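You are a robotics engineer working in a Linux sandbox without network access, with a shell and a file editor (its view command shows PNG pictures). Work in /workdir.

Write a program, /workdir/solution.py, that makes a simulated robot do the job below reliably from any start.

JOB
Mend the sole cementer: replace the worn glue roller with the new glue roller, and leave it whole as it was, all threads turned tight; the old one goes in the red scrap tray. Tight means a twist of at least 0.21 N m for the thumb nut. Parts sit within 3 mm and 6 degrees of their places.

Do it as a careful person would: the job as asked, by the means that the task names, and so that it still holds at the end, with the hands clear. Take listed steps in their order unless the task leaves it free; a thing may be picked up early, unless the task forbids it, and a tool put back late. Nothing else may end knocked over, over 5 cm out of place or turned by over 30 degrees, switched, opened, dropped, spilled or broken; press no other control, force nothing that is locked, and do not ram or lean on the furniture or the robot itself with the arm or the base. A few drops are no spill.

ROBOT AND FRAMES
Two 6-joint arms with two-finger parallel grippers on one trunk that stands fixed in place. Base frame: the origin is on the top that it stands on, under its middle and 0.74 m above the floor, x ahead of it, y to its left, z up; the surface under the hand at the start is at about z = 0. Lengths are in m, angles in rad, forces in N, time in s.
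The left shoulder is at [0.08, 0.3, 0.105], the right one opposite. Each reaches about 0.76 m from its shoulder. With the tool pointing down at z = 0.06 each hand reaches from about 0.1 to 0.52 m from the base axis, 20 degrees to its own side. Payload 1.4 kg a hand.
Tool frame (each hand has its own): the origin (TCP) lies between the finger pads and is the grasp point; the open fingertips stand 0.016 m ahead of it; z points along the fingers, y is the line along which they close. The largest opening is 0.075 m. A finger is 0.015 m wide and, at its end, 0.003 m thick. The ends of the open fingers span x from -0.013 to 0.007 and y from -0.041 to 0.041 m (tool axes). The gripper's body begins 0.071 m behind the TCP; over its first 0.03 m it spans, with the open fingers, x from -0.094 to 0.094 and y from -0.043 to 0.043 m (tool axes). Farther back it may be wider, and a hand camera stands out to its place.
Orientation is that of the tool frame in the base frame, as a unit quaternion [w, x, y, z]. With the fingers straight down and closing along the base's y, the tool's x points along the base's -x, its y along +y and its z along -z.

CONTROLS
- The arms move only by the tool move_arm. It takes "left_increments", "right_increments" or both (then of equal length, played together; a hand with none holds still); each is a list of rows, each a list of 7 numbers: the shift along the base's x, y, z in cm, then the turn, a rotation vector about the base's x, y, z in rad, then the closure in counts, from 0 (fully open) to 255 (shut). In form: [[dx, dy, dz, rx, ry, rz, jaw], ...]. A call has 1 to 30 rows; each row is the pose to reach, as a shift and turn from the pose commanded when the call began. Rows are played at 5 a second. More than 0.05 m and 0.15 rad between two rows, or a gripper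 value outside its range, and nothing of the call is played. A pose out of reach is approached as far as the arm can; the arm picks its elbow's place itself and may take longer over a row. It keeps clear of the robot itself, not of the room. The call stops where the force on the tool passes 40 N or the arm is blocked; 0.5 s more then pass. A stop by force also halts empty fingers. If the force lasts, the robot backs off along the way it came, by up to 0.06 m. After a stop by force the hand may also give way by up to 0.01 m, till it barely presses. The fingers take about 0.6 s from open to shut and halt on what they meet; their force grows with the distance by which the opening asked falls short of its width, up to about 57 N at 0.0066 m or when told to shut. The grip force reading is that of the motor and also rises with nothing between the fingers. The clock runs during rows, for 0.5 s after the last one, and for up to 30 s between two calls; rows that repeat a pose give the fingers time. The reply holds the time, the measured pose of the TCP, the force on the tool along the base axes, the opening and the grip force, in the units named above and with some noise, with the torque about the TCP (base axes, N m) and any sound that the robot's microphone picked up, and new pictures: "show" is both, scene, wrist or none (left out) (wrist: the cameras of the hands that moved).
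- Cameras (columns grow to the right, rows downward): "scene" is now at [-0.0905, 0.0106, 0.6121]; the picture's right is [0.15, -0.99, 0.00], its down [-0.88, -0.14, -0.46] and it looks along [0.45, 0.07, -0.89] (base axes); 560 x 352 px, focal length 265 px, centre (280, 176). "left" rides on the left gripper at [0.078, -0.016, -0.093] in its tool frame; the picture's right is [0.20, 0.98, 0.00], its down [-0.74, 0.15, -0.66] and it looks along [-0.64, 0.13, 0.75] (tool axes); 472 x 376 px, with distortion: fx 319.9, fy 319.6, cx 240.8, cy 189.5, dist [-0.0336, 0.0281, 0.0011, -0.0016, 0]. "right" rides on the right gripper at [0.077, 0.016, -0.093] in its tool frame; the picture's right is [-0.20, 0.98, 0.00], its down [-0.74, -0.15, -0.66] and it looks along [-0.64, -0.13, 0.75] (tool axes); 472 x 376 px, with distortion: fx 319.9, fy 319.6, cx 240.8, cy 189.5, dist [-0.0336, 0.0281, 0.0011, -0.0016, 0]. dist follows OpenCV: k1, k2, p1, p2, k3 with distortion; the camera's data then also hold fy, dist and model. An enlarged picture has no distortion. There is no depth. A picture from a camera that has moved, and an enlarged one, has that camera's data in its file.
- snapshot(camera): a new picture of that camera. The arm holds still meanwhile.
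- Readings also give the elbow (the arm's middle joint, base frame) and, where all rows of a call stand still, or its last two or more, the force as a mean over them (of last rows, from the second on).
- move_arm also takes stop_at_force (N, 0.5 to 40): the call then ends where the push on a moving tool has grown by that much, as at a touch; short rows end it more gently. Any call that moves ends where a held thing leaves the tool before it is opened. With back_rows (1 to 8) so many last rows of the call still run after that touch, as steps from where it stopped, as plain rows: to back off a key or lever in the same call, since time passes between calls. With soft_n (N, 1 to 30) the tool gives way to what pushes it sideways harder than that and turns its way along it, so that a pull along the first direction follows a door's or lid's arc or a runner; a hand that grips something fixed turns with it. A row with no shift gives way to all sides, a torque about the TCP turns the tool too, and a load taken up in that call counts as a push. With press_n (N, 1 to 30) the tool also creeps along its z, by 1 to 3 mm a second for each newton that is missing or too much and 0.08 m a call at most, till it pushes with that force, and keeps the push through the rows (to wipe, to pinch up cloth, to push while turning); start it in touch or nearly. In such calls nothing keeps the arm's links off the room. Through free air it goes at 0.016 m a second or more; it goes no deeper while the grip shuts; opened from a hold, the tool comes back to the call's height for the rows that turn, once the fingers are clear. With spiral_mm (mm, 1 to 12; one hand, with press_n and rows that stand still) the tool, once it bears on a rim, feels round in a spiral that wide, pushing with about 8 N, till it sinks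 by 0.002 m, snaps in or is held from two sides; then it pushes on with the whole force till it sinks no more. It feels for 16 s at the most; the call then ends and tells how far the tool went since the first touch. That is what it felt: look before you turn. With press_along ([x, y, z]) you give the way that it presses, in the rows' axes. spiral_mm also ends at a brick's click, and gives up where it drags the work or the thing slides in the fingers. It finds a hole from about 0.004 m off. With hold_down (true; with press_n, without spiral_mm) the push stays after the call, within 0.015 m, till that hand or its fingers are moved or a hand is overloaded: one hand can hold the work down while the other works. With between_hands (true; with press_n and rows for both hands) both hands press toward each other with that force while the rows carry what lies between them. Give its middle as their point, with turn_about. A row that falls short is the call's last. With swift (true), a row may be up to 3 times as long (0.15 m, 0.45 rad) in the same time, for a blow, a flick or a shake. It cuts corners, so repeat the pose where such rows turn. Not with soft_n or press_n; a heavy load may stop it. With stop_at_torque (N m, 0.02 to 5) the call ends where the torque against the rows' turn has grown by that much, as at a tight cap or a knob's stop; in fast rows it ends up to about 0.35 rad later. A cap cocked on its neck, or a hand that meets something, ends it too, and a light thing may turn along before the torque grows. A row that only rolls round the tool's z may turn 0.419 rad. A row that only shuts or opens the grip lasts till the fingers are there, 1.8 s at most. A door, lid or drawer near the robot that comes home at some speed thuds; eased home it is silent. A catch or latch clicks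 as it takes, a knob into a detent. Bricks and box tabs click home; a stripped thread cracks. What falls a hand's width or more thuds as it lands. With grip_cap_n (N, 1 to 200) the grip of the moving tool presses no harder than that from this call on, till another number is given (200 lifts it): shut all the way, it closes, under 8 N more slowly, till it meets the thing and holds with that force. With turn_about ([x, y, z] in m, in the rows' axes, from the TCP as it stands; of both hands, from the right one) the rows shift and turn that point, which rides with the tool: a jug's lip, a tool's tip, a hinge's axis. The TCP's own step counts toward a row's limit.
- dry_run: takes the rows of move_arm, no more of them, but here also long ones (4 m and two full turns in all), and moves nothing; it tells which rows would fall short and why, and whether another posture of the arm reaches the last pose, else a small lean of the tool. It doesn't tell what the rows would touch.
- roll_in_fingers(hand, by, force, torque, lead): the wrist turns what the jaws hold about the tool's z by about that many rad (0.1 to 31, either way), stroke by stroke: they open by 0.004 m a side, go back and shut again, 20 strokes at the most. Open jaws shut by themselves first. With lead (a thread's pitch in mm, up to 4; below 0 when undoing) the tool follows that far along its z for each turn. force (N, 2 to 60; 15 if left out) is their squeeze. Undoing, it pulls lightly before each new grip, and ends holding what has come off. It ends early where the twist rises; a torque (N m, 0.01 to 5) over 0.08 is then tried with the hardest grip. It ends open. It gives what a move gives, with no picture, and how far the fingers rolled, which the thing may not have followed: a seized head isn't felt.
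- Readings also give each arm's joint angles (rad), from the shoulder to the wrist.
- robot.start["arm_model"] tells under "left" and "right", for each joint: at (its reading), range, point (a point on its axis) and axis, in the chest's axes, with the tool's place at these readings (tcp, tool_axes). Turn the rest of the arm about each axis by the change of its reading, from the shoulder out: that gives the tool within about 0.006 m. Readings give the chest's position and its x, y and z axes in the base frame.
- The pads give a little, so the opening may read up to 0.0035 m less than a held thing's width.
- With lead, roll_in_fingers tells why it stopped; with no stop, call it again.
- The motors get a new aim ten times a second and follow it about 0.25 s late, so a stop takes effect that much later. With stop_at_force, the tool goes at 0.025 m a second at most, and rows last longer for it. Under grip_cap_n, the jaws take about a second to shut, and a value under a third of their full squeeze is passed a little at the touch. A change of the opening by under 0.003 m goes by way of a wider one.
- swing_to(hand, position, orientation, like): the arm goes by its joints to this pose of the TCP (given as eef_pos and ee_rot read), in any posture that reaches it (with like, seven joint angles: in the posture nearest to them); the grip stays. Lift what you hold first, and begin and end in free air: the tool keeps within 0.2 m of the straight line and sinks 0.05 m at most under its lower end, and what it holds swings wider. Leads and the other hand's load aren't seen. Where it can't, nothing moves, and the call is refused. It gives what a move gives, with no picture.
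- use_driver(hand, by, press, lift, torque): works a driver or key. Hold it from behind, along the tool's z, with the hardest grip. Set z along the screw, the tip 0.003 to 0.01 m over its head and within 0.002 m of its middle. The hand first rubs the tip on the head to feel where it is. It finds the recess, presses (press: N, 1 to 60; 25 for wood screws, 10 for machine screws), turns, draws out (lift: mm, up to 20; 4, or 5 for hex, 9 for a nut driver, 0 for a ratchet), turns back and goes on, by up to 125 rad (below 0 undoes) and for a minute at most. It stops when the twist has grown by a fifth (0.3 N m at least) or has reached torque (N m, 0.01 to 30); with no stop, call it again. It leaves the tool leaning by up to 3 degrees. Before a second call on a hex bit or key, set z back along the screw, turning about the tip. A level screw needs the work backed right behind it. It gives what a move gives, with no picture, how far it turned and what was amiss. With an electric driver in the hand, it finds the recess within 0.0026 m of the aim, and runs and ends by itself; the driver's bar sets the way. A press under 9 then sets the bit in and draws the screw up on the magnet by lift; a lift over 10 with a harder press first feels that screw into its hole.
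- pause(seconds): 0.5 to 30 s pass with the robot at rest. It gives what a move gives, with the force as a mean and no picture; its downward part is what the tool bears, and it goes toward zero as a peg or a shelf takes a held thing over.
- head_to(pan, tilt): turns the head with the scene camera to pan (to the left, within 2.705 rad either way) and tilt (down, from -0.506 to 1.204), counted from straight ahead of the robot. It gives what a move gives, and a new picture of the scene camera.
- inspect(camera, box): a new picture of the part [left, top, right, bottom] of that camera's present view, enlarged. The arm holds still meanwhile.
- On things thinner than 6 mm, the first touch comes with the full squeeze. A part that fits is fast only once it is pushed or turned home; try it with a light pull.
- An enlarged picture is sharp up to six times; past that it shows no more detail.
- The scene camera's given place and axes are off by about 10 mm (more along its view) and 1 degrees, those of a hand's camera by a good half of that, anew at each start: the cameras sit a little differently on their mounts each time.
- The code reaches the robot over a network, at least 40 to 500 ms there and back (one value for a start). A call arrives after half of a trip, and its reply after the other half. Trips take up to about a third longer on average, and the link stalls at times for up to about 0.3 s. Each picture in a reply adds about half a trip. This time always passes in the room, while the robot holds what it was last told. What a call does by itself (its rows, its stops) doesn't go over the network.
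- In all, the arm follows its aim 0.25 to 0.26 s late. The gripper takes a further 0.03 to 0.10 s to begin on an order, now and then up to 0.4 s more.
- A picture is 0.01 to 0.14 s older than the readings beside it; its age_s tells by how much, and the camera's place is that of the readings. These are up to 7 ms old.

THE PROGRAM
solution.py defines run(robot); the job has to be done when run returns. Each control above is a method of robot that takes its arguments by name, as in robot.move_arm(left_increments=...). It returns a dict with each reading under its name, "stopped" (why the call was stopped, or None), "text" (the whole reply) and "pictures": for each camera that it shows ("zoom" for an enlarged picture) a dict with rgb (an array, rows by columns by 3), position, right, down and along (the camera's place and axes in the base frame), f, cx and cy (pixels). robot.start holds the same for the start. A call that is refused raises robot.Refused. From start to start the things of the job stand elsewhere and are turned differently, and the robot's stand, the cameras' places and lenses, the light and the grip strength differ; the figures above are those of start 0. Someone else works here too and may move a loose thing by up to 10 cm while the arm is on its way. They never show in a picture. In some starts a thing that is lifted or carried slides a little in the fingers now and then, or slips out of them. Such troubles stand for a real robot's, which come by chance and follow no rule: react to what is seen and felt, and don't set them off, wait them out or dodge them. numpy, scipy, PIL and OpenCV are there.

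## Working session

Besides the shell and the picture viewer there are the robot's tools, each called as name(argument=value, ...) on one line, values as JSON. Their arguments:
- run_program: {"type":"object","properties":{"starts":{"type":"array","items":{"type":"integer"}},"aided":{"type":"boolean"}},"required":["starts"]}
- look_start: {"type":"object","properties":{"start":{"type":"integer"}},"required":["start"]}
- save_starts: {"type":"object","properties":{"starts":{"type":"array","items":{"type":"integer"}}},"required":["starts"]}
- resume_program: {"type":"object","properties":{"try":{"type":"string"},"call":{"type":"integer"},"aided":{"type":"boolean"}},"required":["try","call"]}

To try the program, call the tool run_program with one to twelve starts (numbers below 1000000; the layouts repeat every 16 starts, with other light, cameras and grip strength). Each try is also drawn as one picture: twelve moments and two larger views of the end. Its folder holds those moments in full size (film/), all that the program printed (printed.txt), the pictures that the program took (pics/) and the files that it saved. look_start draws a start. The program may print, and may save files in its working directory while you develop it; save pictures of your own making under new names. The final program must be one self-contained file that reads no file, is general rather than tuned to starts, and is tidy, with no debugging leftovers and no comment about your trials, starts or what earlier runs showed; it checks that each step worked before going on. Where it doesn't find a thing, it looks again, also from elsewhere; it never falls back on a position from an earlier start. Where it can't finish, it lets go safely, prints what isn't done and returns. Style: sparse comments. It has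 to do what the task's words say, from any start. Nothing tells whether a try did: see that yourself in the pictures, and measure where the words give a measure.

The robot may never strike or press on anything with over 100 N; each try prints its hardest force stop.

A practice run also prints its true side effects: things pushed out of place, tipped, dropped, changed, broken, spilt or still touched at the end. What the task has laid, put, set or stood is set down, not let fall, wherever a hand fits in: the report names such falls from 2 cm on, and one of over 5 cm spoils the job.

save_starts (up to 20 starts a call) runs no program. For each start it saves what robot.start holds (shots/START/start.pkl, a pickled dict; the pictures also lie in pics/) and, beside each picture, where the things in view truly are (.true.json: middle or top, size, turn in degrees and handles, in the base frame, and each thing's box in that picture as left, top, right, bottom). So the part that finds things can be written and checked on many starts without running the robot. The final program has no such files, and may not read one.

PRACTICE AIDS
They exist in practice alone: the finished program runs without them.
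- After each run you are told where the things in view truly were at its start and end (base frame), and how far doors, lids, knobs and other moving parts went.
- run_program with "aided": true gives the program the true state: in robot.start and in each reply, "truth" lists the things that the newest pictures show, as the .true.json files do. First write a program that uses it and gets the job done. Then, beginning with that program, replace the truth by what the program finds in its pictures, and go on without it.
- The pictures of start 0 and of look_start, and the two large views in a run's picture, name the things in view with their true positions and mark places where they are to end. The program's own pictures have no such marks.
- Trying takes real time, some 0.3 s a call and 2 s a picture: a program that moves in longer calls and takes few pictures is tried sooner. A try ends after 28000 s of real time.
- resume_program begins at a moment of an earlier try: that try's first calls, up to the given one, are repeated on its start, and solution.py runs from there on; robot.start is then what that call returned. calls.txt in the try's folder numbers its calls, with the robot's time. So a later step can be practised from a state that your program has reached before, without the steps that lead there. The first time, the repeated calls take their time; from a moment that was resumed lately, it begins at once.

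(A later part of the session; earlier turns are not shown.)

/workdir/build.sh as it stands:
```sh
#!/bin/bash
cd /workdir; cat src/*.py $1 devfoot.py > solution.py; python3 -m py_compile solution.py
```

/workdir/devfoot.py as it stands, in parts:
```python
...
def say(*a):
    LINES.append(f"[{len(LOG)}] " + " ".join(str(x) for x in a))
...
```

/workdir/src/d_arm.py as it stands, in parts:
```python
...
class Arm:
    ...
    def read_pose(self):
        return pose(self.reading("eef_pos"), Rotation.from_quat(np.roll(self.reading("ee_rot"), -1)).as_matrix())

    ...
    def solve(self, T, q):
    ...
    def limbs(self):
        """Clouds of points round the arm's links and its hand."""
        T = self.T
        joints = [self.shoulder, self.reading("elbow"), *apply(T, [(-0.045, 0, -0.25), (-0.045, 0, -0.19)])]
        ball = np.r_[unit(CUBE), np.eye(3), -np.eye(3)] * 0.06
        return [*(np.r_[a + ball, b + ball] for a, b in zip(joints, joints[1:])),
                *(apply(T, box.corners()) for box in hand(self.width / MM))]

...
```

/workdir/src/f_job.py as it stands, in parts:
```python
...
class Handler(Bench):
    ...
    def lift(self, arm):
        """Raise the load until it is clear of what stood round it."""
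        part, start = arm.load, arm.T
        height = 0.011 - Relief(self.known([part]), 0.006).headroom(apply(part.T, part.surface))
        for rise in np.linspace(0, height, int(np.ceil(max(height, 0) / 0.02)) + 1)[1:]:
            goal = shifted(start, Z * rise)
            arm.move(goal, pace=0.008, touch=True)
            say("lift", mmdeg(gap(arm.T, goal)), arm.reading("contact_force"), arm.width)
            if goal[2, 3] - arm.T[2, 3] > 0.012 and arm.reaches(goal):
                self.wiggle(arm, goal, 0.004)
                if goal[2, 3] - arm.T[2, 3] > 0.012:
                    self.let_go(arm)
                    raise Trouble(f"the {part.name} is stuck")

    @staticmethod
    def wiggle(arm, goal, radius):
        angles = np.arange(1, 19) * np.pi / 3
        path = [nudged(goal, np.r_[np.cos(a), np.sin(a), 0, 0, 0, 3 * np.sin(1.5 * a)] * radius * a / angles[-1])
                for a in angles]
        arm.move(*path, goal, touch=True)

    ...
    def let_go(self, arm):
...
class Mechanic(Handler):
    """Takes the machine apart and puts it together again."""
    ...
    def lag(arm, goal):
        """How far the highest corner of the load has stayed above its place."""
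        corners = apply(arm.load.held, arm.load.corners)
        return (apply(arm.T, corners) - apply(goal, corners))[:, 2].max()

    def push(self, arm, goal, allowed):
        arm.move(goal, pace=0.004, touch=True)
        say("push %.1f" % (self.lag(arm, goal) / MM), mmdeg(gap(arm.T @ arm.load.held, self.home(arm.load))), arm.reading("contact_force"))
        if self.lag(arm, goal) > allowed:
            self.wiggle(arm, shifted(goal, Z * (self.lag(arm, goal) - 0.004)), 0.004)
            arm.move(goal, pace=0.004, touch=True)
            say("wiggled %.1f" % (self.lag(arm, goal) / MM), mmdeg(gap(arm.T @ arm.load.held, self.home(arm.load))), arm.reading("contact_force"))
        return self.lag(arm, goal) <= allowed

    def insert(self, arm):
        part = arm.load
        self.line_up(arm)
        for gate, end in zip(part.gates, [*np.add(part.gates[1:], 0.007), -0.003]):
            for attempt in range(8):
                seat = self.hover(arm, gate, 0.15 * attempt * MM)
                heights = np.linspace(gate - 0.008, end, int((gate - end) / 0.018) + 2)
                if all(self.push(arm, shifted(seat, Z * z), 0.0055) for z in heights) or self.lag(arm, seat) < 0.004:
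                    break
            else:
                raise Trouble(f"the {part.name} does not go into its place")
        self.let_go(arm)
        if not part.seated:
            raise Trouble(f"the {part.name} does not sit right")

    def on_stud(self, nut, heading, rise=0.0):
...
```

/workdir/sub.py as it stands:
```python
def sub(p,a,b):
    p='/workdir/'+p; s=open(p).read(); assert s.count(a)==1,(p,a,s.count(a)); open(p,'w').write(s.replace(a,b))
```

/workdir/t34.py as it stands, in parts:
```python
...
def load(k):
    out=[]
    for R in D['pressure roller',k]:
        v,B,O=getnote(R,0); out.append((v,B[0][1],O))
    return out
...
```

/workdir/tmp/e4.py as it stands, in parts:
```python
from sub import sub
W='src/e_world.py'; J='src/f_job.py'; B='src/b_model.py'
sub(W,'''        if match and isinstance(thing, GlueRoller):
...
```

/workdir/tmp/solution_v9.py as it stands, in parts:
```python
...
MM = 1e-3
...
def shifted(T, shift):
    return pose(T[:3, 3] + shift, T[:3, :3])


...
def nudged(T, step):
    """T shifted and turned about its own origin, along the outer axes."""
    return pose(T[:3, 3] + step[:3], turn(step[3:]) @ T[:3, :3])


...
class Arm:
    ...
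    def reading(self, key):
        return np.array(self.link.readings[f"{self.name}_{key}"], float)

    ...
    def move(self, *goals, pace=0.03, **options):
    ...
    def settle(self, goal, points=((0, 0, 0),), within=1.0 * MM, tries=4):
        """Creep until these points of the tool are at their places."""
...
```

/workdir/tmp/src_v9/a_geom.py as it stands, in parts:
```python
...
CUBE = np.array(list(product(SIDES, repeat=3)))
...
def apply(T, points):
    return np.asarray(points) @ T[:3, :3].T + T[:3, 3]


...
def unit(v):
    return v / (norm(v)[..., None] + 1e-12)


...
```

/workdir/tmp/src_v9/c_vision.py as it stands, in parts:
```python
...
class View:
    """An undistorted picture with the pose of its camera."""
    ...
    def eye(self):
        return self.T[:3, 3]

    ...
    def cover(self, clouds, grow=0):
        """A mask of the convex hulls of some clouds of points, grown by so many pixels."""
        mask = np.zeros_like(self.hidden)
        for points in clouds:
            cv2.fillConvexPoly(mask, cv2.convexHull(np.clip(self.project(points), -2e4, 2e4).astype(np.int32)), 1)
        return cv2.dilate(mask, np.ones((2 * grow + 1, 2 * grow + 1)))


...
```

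```bash
cd /workdir && cat devfoot.py; cat resume.py
```

```text
# ---- dev
import pickle, re, time, traceback, copy
np.set_printoptions(precision=1, suppress=True, linewidth=200)
LOG = []; NOTES = []; LINES = []; TRUTH = {}
def say(*a):
    LINES.append(f"[{len(LOG)}] " + " ".join(str(x) for x in a))
def mmdeg(s): return np.r_[s[:3] / MM, s[3:] / DEG]
def note(kind, name, match, T=None, view=None, bodies=None, others=()):
    say(f"#{len(NOTES)}" if view is not None and bodies else "", kind, name, "%.2f" % match, mmdeg(gap(T, np.eye(4))) if T is not None else "")
    if view is not None and bodies:
        pack = lambda bs: [([(type(s).__name__, s.__dict__) for s in sh], T) for sh, T in bs]
        NOTES.append(dict(kind=kind, name=name, match=match, call=view.call, cam=view.cam, T=view.T.copy(), hidden=cv2.imencode('.png', view.hidden)[1], bodies=pack(bodies), others=pack(others)))
_vi = View.__init__
def _vinit(self, p):
    _vi(self, p); self.call, self.cam = p.get('call'), p.get('cam')
View.__init__ = _vinit
def truth(name):
    return [(np.round(np.array(t['centre']) * 1e3).astype(int).tolist(), t['yaw'], t['tilt']) for t in TRUTH.get('last', []) if t['name'] == name and 'centre' in t]
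STATES = {}
def check(b, part):
    T = pose([.175, .07, 0]) @ inv(b.frame.T) @ part.T; c = apply(T, (part.corners.min(0) + part.corners.max(0)) / 2)
    ts = [t for t in TRUTH.get('last', []) if t['name'] == part.name and 'centre' in t]
    mine = f"at {c / MM} rot {rotvec(T[:3, :3]) / DEG}"
    if not ts: return say('   check', part.name, mine)
    t = min(ts, key=lambda t: norm(t['centre'] - c))
    say('   check', part.name, mine, 'err', (c - t['centre']) / MM, 'true yaw/tilt', t['yaw'], t['tilt'])
AK = 'q aim bias play travel opening sightings mount states inverse weights load_width'.split()
PK = 'T last held seated slack tight wrench seat tries handled'.split()
def staged(b, rounds):
    first = 0; TRUTH['b'] = b
    if globals().get('RESUME'):
        s = RESUME['state']; first = s['k']
        for a, d in zip(b.arms, s['arms']): a.__dict__.update(d); a.load = b.parts[d['load']] if d['load'] is not None else None
        for p, d in zip(b.parts, s['parts']): p.__dict__.update(d); p.gripped = d['gripped'] and Grip(*d['gripped'])
        b.__dict__.update(s['bench'])
    for k in list(rounds)[first:]:
        STATES[k] = copy.deepcopy(dict(k=k, call=len(LOG), readings={x: y for x, y in b.link.readings.items() if x != 'pictures'},
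            bench={x: y for x, y in b.__dict__.items() if isinstance(y, np.ndarray)},
            arms=[{**{x: getattr(a, x) for x in AK if hasattr(a, x)}, 'load': b.parts.index(a.load) if a.load else None} for a in b.arms],
            parts=[{**{x: getattr(p, x) for x in PK if hasattr(p, x)}, 'gripped': getattr(p, 'gripped', None) and tuple(p.gripped)} for p in b.parts]))
        if k > globals().get('LAST', 99): raise KeyboardInterrupt
        say(f"===== round {k} t={b.link.readings['time']}")
        yield k
if globals().get('RESUME'): Mechanic.locate_things = lambda s: None
class Spy:
    def __init__(s, r):
        s.r = r; s.start = r.start; s.Refused = r.Refused
        if globals().get('RESUME'): s.start = {**RESUME['state']['readings'], **r.start, **s.snapshot(camera='scene')}
    def __getattr__(s, name):
        def f(**k):
            if name == 'move_arm' and globals().get('inject') and not TRUTH.get('busy'):
                TRUTH['busy'] = True; r = inject(s, k); TRUTH['busy'] = False
                if r: return r
            r = getattr(s.r, name)(**k)
            for c, p in r.get('pictures', {}).items(): p['call'], p['cam'] = len(LOG), c
            q = dict(r); q['pictures'] = {c: {**p, 'rgb': cv2.imencode('.jpg', np.ascontiguousarray(p['rgb'][..., ::-1]), [1, 97, cv2.IMWRITE_JPEG_SAMPLING_FACTOR, cv2.IMWRITE_JPEG_SAMPLING_FACTOR_444])[1]} for c, p in r.get('pictures', {}).items()}
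            LOG.append((name, k, q))
            if name not in ('snapshot', 'inspect', 'dry_run'): TRUTH['last'] = []
            if r.get('truth') and r.get('pictures'): TRUTH['last'] = TRUTH.get('last', []) + [t for t in r['truth'] if t not in TRUTH.get('last', [])]
            ex = [l for l in r['text'].split('\n') if not re.match(r'(every row|left_|right_|chest|time|head|left joints allow|right joints allow|taken|[\d.]+ times|.*mean over)', l)]
            if ex or r['stopped']: say('   >>', name, r['stopped'], ex)
            return r
        return f
_run = globals().get('trial') or run
def run(robot):
    t0 = time.time(); c0 = time.process_time()
    spy = Spy(robot)
    try: _run(spy)
    except KeyboardInterrupt: pass
    except Exception: say(traceback.format_exc()); print('CRASH')
    finally:
        say('real %.0f cpu %.0f' % (time.time() - t0, time.process_time() - c0))
        open('log.txt', 'w').write('\n'.join(LINES) + '\n')
        pickle.dump(dict(start={k: v for k, v in spy.start.items()}, log=LOG, notes=NOTES, states=STATES), open('log.pkl', 'wb'))
# resume.py RUNGLOB step [last] [first] -> writes res.py (give it to build.sh), prints the call number
import sys,glob,pickle,base64,zlib
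d=glob.glob('runs/'+sys.argv[1])[-1]; R=pickle.load(open(d+'/log.pkl','rb')); s=R['states'][int(sys.argv[2])]
n=len(open(d+'/calls.txt').read().strip().split('\n')); last=int(open(d+'/calls.txt').read().strip().split('\n')[-1].split()[0])
D=dict(state=s)
if len(sys.argv)>4: D['first']=int(sys.argv[4])
open('res.py','w').write(f"\nimport pickle,base64,zlib\nRESUME=pickle.loads(zlib.decompress(base64.b64decode({base64.b64encode(zlib.compress(pickle.dumps(D)))!r})))\nLAST={sys.argv[3] if len(sys.argv)>3 else 99}\n")
print(d,'call',s['call']+last-len(R['log']))
```

```bash
cd /workdir && python3 - <<'E'
from sub import sub
sub('src/f_job.py','''    def wiggle(arm, goal, radius):
        angles = np.arange(1, 19) * np.pi / 3
        path = [nudged(goal, np.r_[np.cos(a), np.sin(a), 0, 0, 0, 3 * np.sin(1.5 * a)] * radius * a / angles[-1])
''','''    def wiggle(arm, goal):
        angles = np.arange(1, 19) * np.pi / 3
        path = [nudged(goal, np.r_[np.cos(a), np.sin(a), 0, 0, 0, 3 * np.sin(1.5 * a)] * 0.004 * a / angles[-1])
''')
sub('src/f_job.py','self.wiggle(arm, goal, 0.004)','self.wiggle(arm, goal)')
sub('src/f_job.py','(self.lag(arm, goal) - 0.004)), 0.004)','(self.lag(arm, goal) - 0.004)))')
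sub('src/f_job.py','''does not go into its place")
        self.let_go(arm)
''','''does not go into its place")
        if isinstance(part, PressureRoller):    # its collars can catch on the gap blocks
            self.wiggle(arm, shifted(seat, -Z * 0.003))
        self.let_go(arm)
''')
E
grep -n "wiggle" src/*.py
python3 resume.py 023_start234 10 19
cat >> res.py <<'E'

# dev: put the pressure roller in again and again, off centre, without and with the wiggle
PLAN = [(2, 0), (2, 1), (-2, 0), (-2, 1), (1.5, 1), (-1.5, 1), (2.5, 1), (0, 1), (0, 1)]
_hover, _insert, _wiggle = Mechanic.hover, Mechanic.insert, Mechanic.wiggle
def hover(self, arm, gate, scatter):
    seat = shifted(_hover(self, arm, gate, scatter), Y * PLAN[0][0] * MM)
    arm.settle(shifted(seat, Z * (gate + 0.0025)), within=0.5 * MM)
    return seat
def insert(self, arm):
    part = arm.load; say('TEST', PLAN[0])
    try: _insert(self, arm)
    finally:
        PLAN.pop(0); part.seated = False
        if not PLAN: raise KeyboardInterrupt
def wiggle(arm, goal):
    import sys
    if PLAN[0][1] and sys._getframe(1).f_code.co_name == 'insert': _wiggle(arm, goal); say('WIGGLE', arm.reading('contact_force'))
def push(self, arm, goal, allowed):
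    arm.move(goal, pace=0.004, touch=True); say('push %.1f' % (self.lag(arm, goal) / MM)); return self.lag(arm, goal) < 0.008
Mechanic.hover, Mechanic.insert, Mechanic.wiggle, Mechanic.push = hover, insert, staticmethod(wiggle), push
E
./build.sh res.py
```

```text
src/f_job.py:229:                self.wiggle(arm, goal)
src/f_job.py:235:    def wiggle(arm, goal):
src/f_job.py:322:            self.wiggle(arm, shifted(goal, Z * (self.lag(arm, goal) - 0.004)))
src/f_job.py:324:            say("wiggled %.1f" % (self.lag(arm, goal) / MM), mmdeg(gap(arm.T @ arm.load.held, self.home(arm.load))), arm.reading("contact_force"))
src/f_job.py:339:            self.wiggle(arm, shifted(seat, -Z * 0.003))
runs/023_start234 call 571
```

resume_program(try="023_start234", call=571, aided=true)

```text
start 234: the program ran to its end; ended at 1497 s after 541 calls; force stops 0; side effects: none; picture: runs/026_start234/film.png
truly, at the start (base frame, m): new glue roller middle [0.269, -0.206, 0.03], turned -90.0 degrees; bridge plate middle [0.175, 0.07, 0.132], turned -90.0 degrees; gap block middle [0.175, -0.014, 0.094], turned -90.0 degrees; gap block middle [0.175, 0.154, 0.094], turned 90.0 degrees; thumb nut middle [0.151, 0.004, 0.134], turned -90.0 degrees; thumb nut middle [0.199, 0.136, 0.134], turned -90.0 degrees; worn glue roller middle [0.175, 0.074, 0.052], turned -90.0 degrees; red scrap tray top [0.309, 0.386, 0.004], turned -113.0 degrees; scrap tray middle [0.309, 0.386, 0.018], turned -113.0 degrees; leaflet middle [0.531, 0.008, 0.133], turned -90.0 degrees
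truly, at the end (base frame, m): new glue roller middle [0.175, 0.075, 0.052], turned -90.0 degrees; pressure roller middle [0.175, 0.069, 0.098], turned -90.0 degrees; bridge plate middle [0.275, 0.068, 0.026], turned -90.0 degrees; gap block middle [0.175, -0.015, 0.094], turned -90.0 degrees; gap block middle [0.175, 0.155, 0.094], turned 90.0 degrees; thumb nut middle [0.35, -0.076, 0.008], turned -39.0 degrees; thumb nut middle [0.356, 0.021, 0.008], turned -86.0 degrees; worn glue roller middle [0.303, 0.383, 0.026], turned 68.0 degrees; scrap tray middle [0.309, 0.387, 0.018], turned -113.0 degrees; heel block middle [-0.05, 0.29, 0.032], turned 179.0 degrees; leaflet middle [0.531, 0.008, 0.133], turned -90.0 degrees
```

```bash
cd /workdir && grep -E "TEST|push|WIGGLE|TROUBLE|check pressure roller at \[17.\.. +[67].\.. +(9|10)|Error" runs/026_start234/log.txt | cut -c1-150
```

```text
[24] TEST (2, 0)
[39] push 0.4
[40] push -2.1
[41] push 3.0
[46]    check pressure roller at [174.7  70.7  97.7] rot [ 0.2 -0.1  0.1] err [-0.3 -0.3 -0.3] true yaw/tilt -90.0 7
[50]    check pressure roller at [174.2  70.4  97.7] rot [ 0.3 -0.1  0.1] err [-0.8 -0.6 -0.3] true yaw/tilt -90.0 7
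[59]    check pressure roller at [174.7  70.7  97.7] rot [ 0.3 -0.   0.1] err [-0.3 -0.3 -0.3] true yaw/tilt -90.0 7
[62]    check pressure roller at [174.8  70.3  97.2] rot [0.7 0.  0.2] err [-0.2 -0.7 -0.8] true yaw/tilt -90.0 7
[64]    check pressure roller at [174.9  68.3  98.3] rot [ 0.4 -0.   0.5] err [-0.1 -2.7  0.3] true yaw/tilt -90.0 7
[72] TEST (2, 1)
[88] push 4.1
[89] push 12.0
[101] push 4.9
[102] push 14.3
[112] push -1.1
[113] push 0.3
[114] push 3.9
[115] WIGGLE [ 1.6  1.8 -2.5]
[120]    check pressure roller at [175.5  70.6  97.8] rot [ 0.  -0.2  0.2] err [ 0.5  0.6 -0.2] true yaw/tilt -90.0 7
[124]    check pressure roller at [175.   70.   97.8] rot [ 0.  -0.2 -0. ] err [-0.   0.  -0.2] true yaw/tilt -90.0 7
[133]    check pressure roller at [175.5  70.5  97.7] rot [ 0.1 -0.   0.2] err [ 0.5  0.5 -0.3] true yaw/tilt -90.0 7
[136]    check pressure roller at [175.6  70.5  97.6] rot [0.2 0.  0.2] err [ 0.6  0.5 -0.4] true yaw/tilt -90.0 7
[138]    check pressure roller at [175.4  70.4  97.9] rot [-0.2 -0.  -0. ] err [ 0.4  0.4 -0.1] true yaw/tilt -90.0 7
[147] TEST (-2, 0)
[162] push 1.1
[163] push 1.8
[164] push 3.7
[169]    check pressure roller at [175.8  70.   97.7] rot [ 0.1 -0.2  0.2] err [-0.2  0.  -0.3] true yaw/tilt -90.0 7
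[173]    check pressure roller at [175.3  69.5  97.7] rot [ 0.1 -0.2  0.1] err [-0.7 -0.5 -0.3] true yaw/tilt -90.0 7
[182]    check pressure roller at [175.7  70.   97.7] rot [0.2 0.  0.2] err [-0.3 -0.  -0.3] true yaw/tilt -90.0 7
[185]    check pressure roller at [175.8  70.   97.6] rot [0.3 0.  0.2] err [-0.2 -0.  -0.4] true yaw/tilt -90.0 7
[187]    check pressure roller at [175.6  67.9  97.9] rot [0.3 0.  0.1] err [-0.4 -2.1 -0.1] true yaw/tilt -90.0 7
[196] TEST (-2, 1)
[213] push -0.0
[214] push 0.6
[215] push 4.5
[216] WIGGLE [ 1.6  4.4 -0.2]
[221]    check pressure roller at [175.6  69.7  97.7] rot [-0.   0.1  0.3] err [ 0.6 -0.3 -0.3] true yaw/tilt -90.0 7
[225]    check pressure roller at [175.1  69.1  97.7] rot [-0.   0.1  0.2] err [ 0.1 -0.9 -0.3] true yaw/tilt -90.0 7
[234]    check pressure roller at [175.6  69.6  97.7] rot [0.2 0.  0.3] err [ 0.6 -0.4 -0.3] true yaw/tilt -90.0 7
[237]    check pressure roller at [175.7  69.7  97.8] rot [-0.  -0.   0.4] err [ 0.7 -0.3 -0.2] true yaw/tilt -90.0 7
[239]    check pressure roller at [175.4  69.5  98. ] rot [-0.2 -0.   0.1] err [ 0.4 -0.5 -0. ] true yaw/tilt -90.0 7
[247] TEST (1.5, 1)
[265] push -1.0
[266] push 2.7
[267] push 3.3
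[268] WIGGLE [ 0.8  1.2 -3.2]
[273]    check pressure roller at [175.3  70.1  97.5] rot [ 0.7 -0.4  0. ] err [ 0.3  0.1 -0.5] true yaw/tilt -90.0 8
[277]    check pressure roller at [174.9  70.   97.5] rot [ 0.7 -0.4  0.1] err [-0.1  0.  -0.5] true yaw/tilt -90.0 8
[286]    check pressure roller at [175.3  70.5  97.6] rot [ 0.3  0.  -0. ] err [ 0.3  0.5 -0.4] true yaw/tilt -90.0 8
[289]    check pressure roller at [175.3  70.6  97.8] rot [ 0.  0. -0.] err [ 0.3  0.6 -0.2] true yaw/tilt -90.0 8
[291]    check pressure roller at [175.1  71.1  97.6] rot [-0.1  0.  -0.2] err [ 0.1  1.1 -0.4] true yaw/tilt -90.0 8
[298] TEST (-1.5, 1)
[314] push 1.5
[315] push 1.1
[316] push 4.8
[317] WIGGLE [ 0.4 -1.7 -4. ]
[322]    check pressure roller at [175.8  69.5  97.9] rot [-0.  -0.   0.1] err [-0.2  0.5 -0.1] true yaw/tilt -90.0 8
[326]    check pressure roller at [175.2  69.   97.9] rot [-0. -0.  0.] err [-0.8 -0.  -0.1] true yaw/tilt -90.0 8
[335]    check pressure roller at [175.6  69.5  97.8] rot [0.  0.  0.1] err [-0.4  0.5 -0.2] true yaw/tilt -90.0 8
[338]    check pressure roller at [175.8  69.6  97.7] rot [0.1 0.  0.2] err [-0.2  0.6 -0.3] true yaw/tilt -90.0 8
[340]    check pressure roller at [175.6  67.4  97.9] rot [0.3 0.  0.1] err [-0.4 -1.6 -0.1] true yaw/tilt -90.0 8
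[348] TEST (2.5, 1)
[363] push 4.3
[364] push 13.1
[375] push 3.7
[376] push 14.3
[389] push 4.3
[390] push 15.4
[400] push 3.8
[401] push 15.5
[414] push 4.5
[415] push 12.8
[424] push 4.4
[425] push 13.7
[435] push 1.8
[436] push 0.5
[437] push 3.5
[438] WIGGLE [ 1.7  4.  -0.1]
[443]    check pressure roller at [174.9  70.4  97.6] rot [ 0.1 -0.3  0.2] err [-0.1  0.4 -0.4] true yaw/tilt -90.0 8
[447]    check pressure roller at [174.4  69.8  97.6] rot [ 0.1 -0.3  0. ] err [-0.6 -0.2 -0.4] true yaw/tilt -90.0 8
[456]    check pressure roller at [174.9  70.2  97.6] rot [ 0.3 -0.   0.2] err [-0.1  0.2 -0.4] true yaw/tilt -90.0 8
[459]    check pressure roller at [174.9  70.4  97.6] rot [-0.  -0.   0.1] err [-0.1  0.4 -0.4] true yaw/tilt -90.0 8
[461]    check pressure roller at [174.7  68.   98. ] rot [ 0.2 -0.   0.1] err [-0.3 -2.   0. ] true yaw/tilt -90.0 8
[471] TEST (0, 1)
[483] push -0.7
[484] push -0.4
[485] push 3.4
[486] WIGGLE [ 0.7  1.5 -3.7]
[491]    check pressure roller at [174.9  68.9  97.4] rot [ 0.6 -0.   0.1] err [-0.1 -0.1 -0.6] true yaw/tilt -90.0 8
[495]    check pressure roller at [174.7  68.9  97.4] rot [ 0.6 -0.   0.3] err [-0.3 -0.1 -0.6] true yaw/tilt -90.0 8
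[504]    check pressure roller at [175.1  69.3  97.6] rot [ 0.2 -0.   0.2] err [ 0.1  0.3 -0.4] true yaw/tilt -90.0 8
[507]    check pressure roller at [175.2  69.5  97.7] rot [ 0.  -0.   0.2] err [ 0.2  0.5 -0.3] true yaw/tilt -90.0 8
[509]    check pressure roller at [175.   67.4  97.8] rot [ 0.3 -0.   0.2] err [-0.  -1.6 -0.2] true yaw/tilt -90.0 8
[519] TEST (0, 1)
[533] push 2.4
[534] push 2.6
[535] push 4.0
[536] WIGGLE [ 2.6  4.5 -1.9]
[541]    check pressure roller at [175.6  69.4  97.7] rot [ 0.2 -0.3  0. ] err [ 0.6  0.4 -0.3] true yaw/tilt -90.0 8
```

```bash
cd /workdir && for d in 017_start113 019_start219 021_start304 023_start235; do echo $d; awk '/----- fit pressure/{f=1} /=====/{f=0} f' runs/$d/log.txt | grep -E "push|wiggled" | tail -2 | cut -c1-110; done
cat > t42.py <<'E'
from dev import *
import glob
tiles=[]
for d,picks in (('021_start224',(0,3,9)),('023_start241',(0,5,12)),('023_start236',(1,6,20)),('023_start238',(2,11,25))):
    R=pickle.load(open(f'runs/{d}/log.pkl','rb'))
    class Rb: start=R['start']
    b=Mechanic(Rb); heads=[q for n,k,q in R['log'] if n=='head_to']
    for i in picks:
        q=heads[min(i,len(heads)-1)]; b.link.readings.update(q); p=dict(q['pictures']['scene']); p['rgb']=cv2.imdecode(p['rgb'],1)[...,::-1]; v=View(p); im=np.ascontiguousarray(p['rgb'][...,::-1])
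        for a in b.arms: a.q=a.solve(a.read_pose(),a.reading('joint angles')[a.used])
        for r,col in ((.06,(255,0,255)),(.045,(0,255,0))):
            cl=[]
            for a in b.arms:
                j=[a.shoulder,a.reading('elbow'),*apply(a.T,[(-0.045,0,-0.25),(-0.045,0,-0.19)])]; ball=np.r_[unit(CUBE),np.eye(3),-np.eye(3)]*r
                cl+=[np.r_[x+ball,y+ball] for x,y in zip(j,j[1:])]+a.limbs()[3:]
            cv2.drawContours(im,cv2.findContours(v.cover(cl,1),cv2.RETR_LIST,cv2.CHAIN_APPROX_NONE)[0],-1,col,1)
        tiles.append(im)
cv2.imwrite('tmp/a.png',np.vstack([np.hstack(tiles[i:i+3]) for i in range(0,12,3)]))
E
head -12 dev.py; OMP_NUM_THREADS=1 python3 t42.py && echo ok
```

```text
017_start113
[537] push 5.7 [ 0.2  0.8  2.1  0.5 -0.1 -0.2] [0.6 2.6 1.6]
[539] wiggled 5.5 [-0.8 -0.1  1.5  0.7 -0.3  0. ] [-2.1 -3.1 -5.5]
019_start219
[785] push 5.5 [-0.2  0.8  2.1  0.3 -0.1  0. ] [ 1.4  3.5 -0.7]
[787] wiggled 4.4 [-0.7  0.5  0.7  0.5  0.2  0.2] [-1.1 -3.4 -4.5]
021_start304
[625] push 6.2 [ 0.2  0.9  2.7  0.4 -0.1 -0.1] [ 1.7  4.8 -0.4]
[627] wiggled 4.5 [ 0.3  0.6  0.9  0.4 -0.3  0. ] [-1.3 -2.4 -3. ]
023_start235
[602] push 5.7 [ 0.4  0.5  1.6  0.8 -0.2 -0.1] [-1.1 -0.5 -1.2]
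[604] wiggled 5.7 [-0.2 -0.2  1.6  0.8 -0.3 -0.2] [ 0.6  0.4 -2.8]
import glob,pickle,sys,time
for _f in sorted(glob.glob('/workdir/src/*.py')): exec(compile(open(_f).read(),_f,'exec'))
np.set_printoptions(precision=2,suppress=True,linewidth=200)
M0=pose([.175,.07,0])
def whole(m):
    F,P,N,B=m
    return [(F,M0),(P,shifted(M0,[0,0,.132])),(N,shifted(M0,[.024,.066,.1335])),(N,shifted(M0,[-.024,-.066,.1335])),(B,shifted(M0,[0,.084,.094])),(B,M0@pose([0,-.084,.094],turn(Z*np.pi)))]
def draw(view,bodies,others=(),sc=2,gam=0.75,label=''):
    im=cv2.resize((255*(np.clip(view.rgb,0,255)/255)**gam).astype(np.uint8)[...,::-1],None,fx=sc,fy=sc,interpolation=cv2.INTER_CUBIC)
    cs,_=cv2.findContours(cv2.resize(view.hidden,None,fx=sc,fy=sc),cv2.RETR_LIST,cv2.CHAIN_APPROX_SIMPLE); cv2.drawContours(im,cs,-1,(255,0,255),1)
    t=Trace(view,bodies,others); o,c=t.measure(3)
    for p,oo,cc in zip(t.pixels,o,c):
ok
```

View /workdir/tmp/a.png

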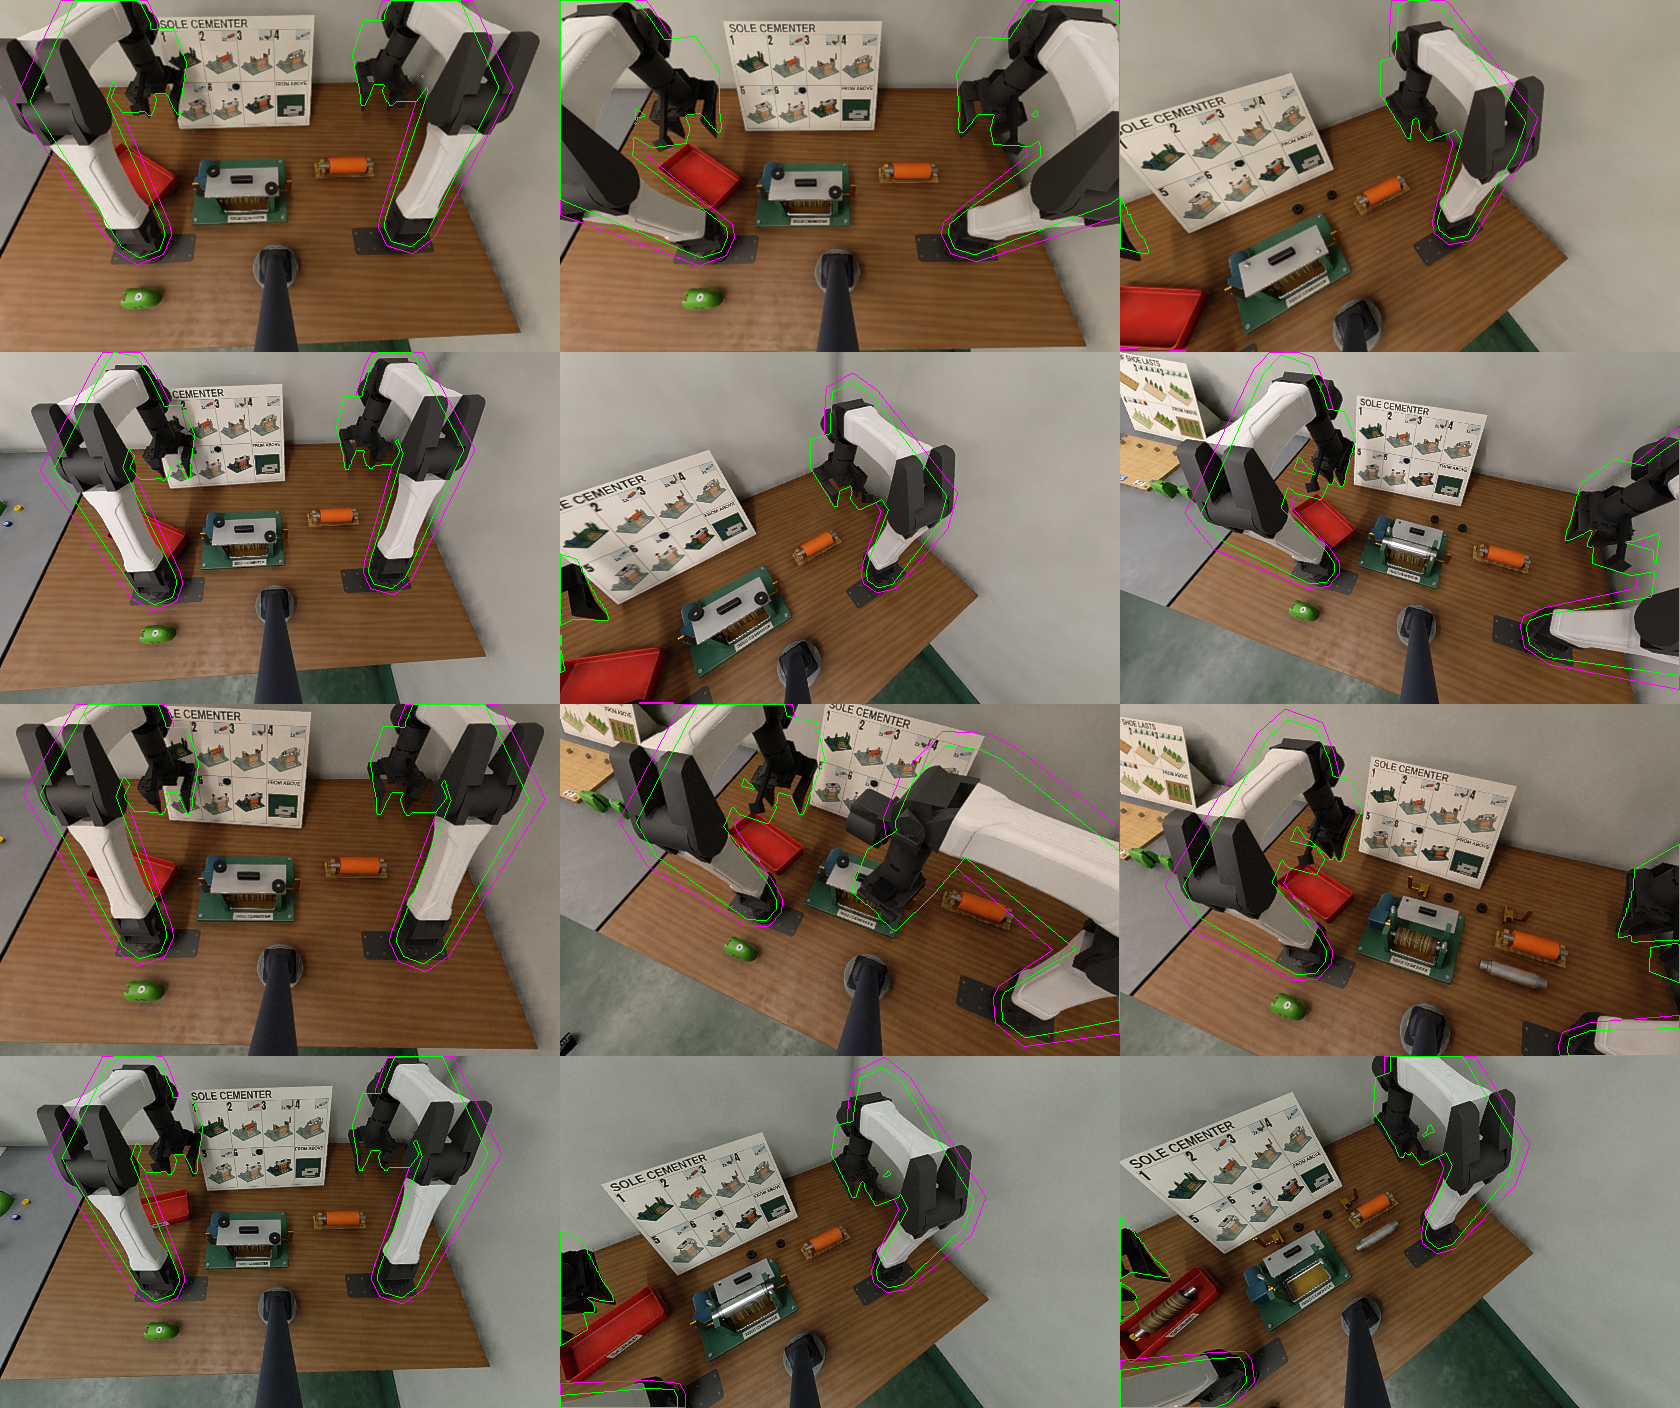

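```bash
cd /workdir && python3 - <<'E'
from sub import sub
sub('src/d_arm.py','-np.eye(3)] * 0.06','-np.eye(3)] * 0.047')
E
export OMP_NUM_THREADS=1
./build.sh; timeout 560 python3 fake.py 1 > tmp/fake_b.txt 2>&1; grep -E "(-----|TROUBLE|Not fin|The glue|Traceback|Error)" tmp/fake_b.txt | tr '\n' ' '; python3 strip.py; python3 lint.py | head -4; rm -rf tmp/src_v10; cp -r src tmp/src_v10; cp solution.py tmp/solution_v10.py; diff tmp/solution_v9.py solution.py
```

```text
----- park thumb nut ----- park thumb nut ----- park bridge plate ----- park pressure roller ----- park gap block ----- park gap block ----- scrap worn glue roller ----- fit new glue roller ----- fit gap block ----- fit gap block ----- fit pressure roller ----- fit bridge plate ----- fit thumb nut ----- fit thumb nut The glue roller is replaced, both thumb nuts are tight and the worn roller lies in the scrap tray. 1772 lines; long: []
unused def run
unused local hit {'eye'}
unused local way_round {'view'}
undefined set()
829c829
<         ball = np.r_[unit(CUBE), np.eye(3), -np.eye(3)] * 0.06
---
>         ball = np.r_[unit(CUBE), np.eye(3), -np.eye(3)] * 0.047
1463c1463
<                 self.wiggle(arm, goal, 0.004)
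---
>                 self.wiggle(arm, goal)
1469c1469
<     def wiggle(arm, goal, radius):
---
>     def wiggle(arm, goal):
1471c1471
<         path = [nudged(goal, np.r_[np.cos(a), np.sin(a), 0, 0, 0, 3 * np.sin(1.5 * a)] * radius * a / angles[-1])
---
>         path = [nudged(goal, np.r_[np.cos(a), np.sin(a), 0, 0, 0, 3 * np.sin(1.5 * a)] * 0.004 * a / angles[-1])
1552c1552
<             self.wiggle(arm, shifted(goal, Z * (self.lag(arm, goal) - 0.004)), 0.004)
---
>             self.wiggle(arm, shifted(goal, Z * (self.lag(arm, goal) - 0.004)))
1566a1567,1568
>         if isinstance(part, PressureRoller):    # its collars can catch on the gap blocks
>             self.wiggle(arm, shifted(seat, -Z * 0.003))
```

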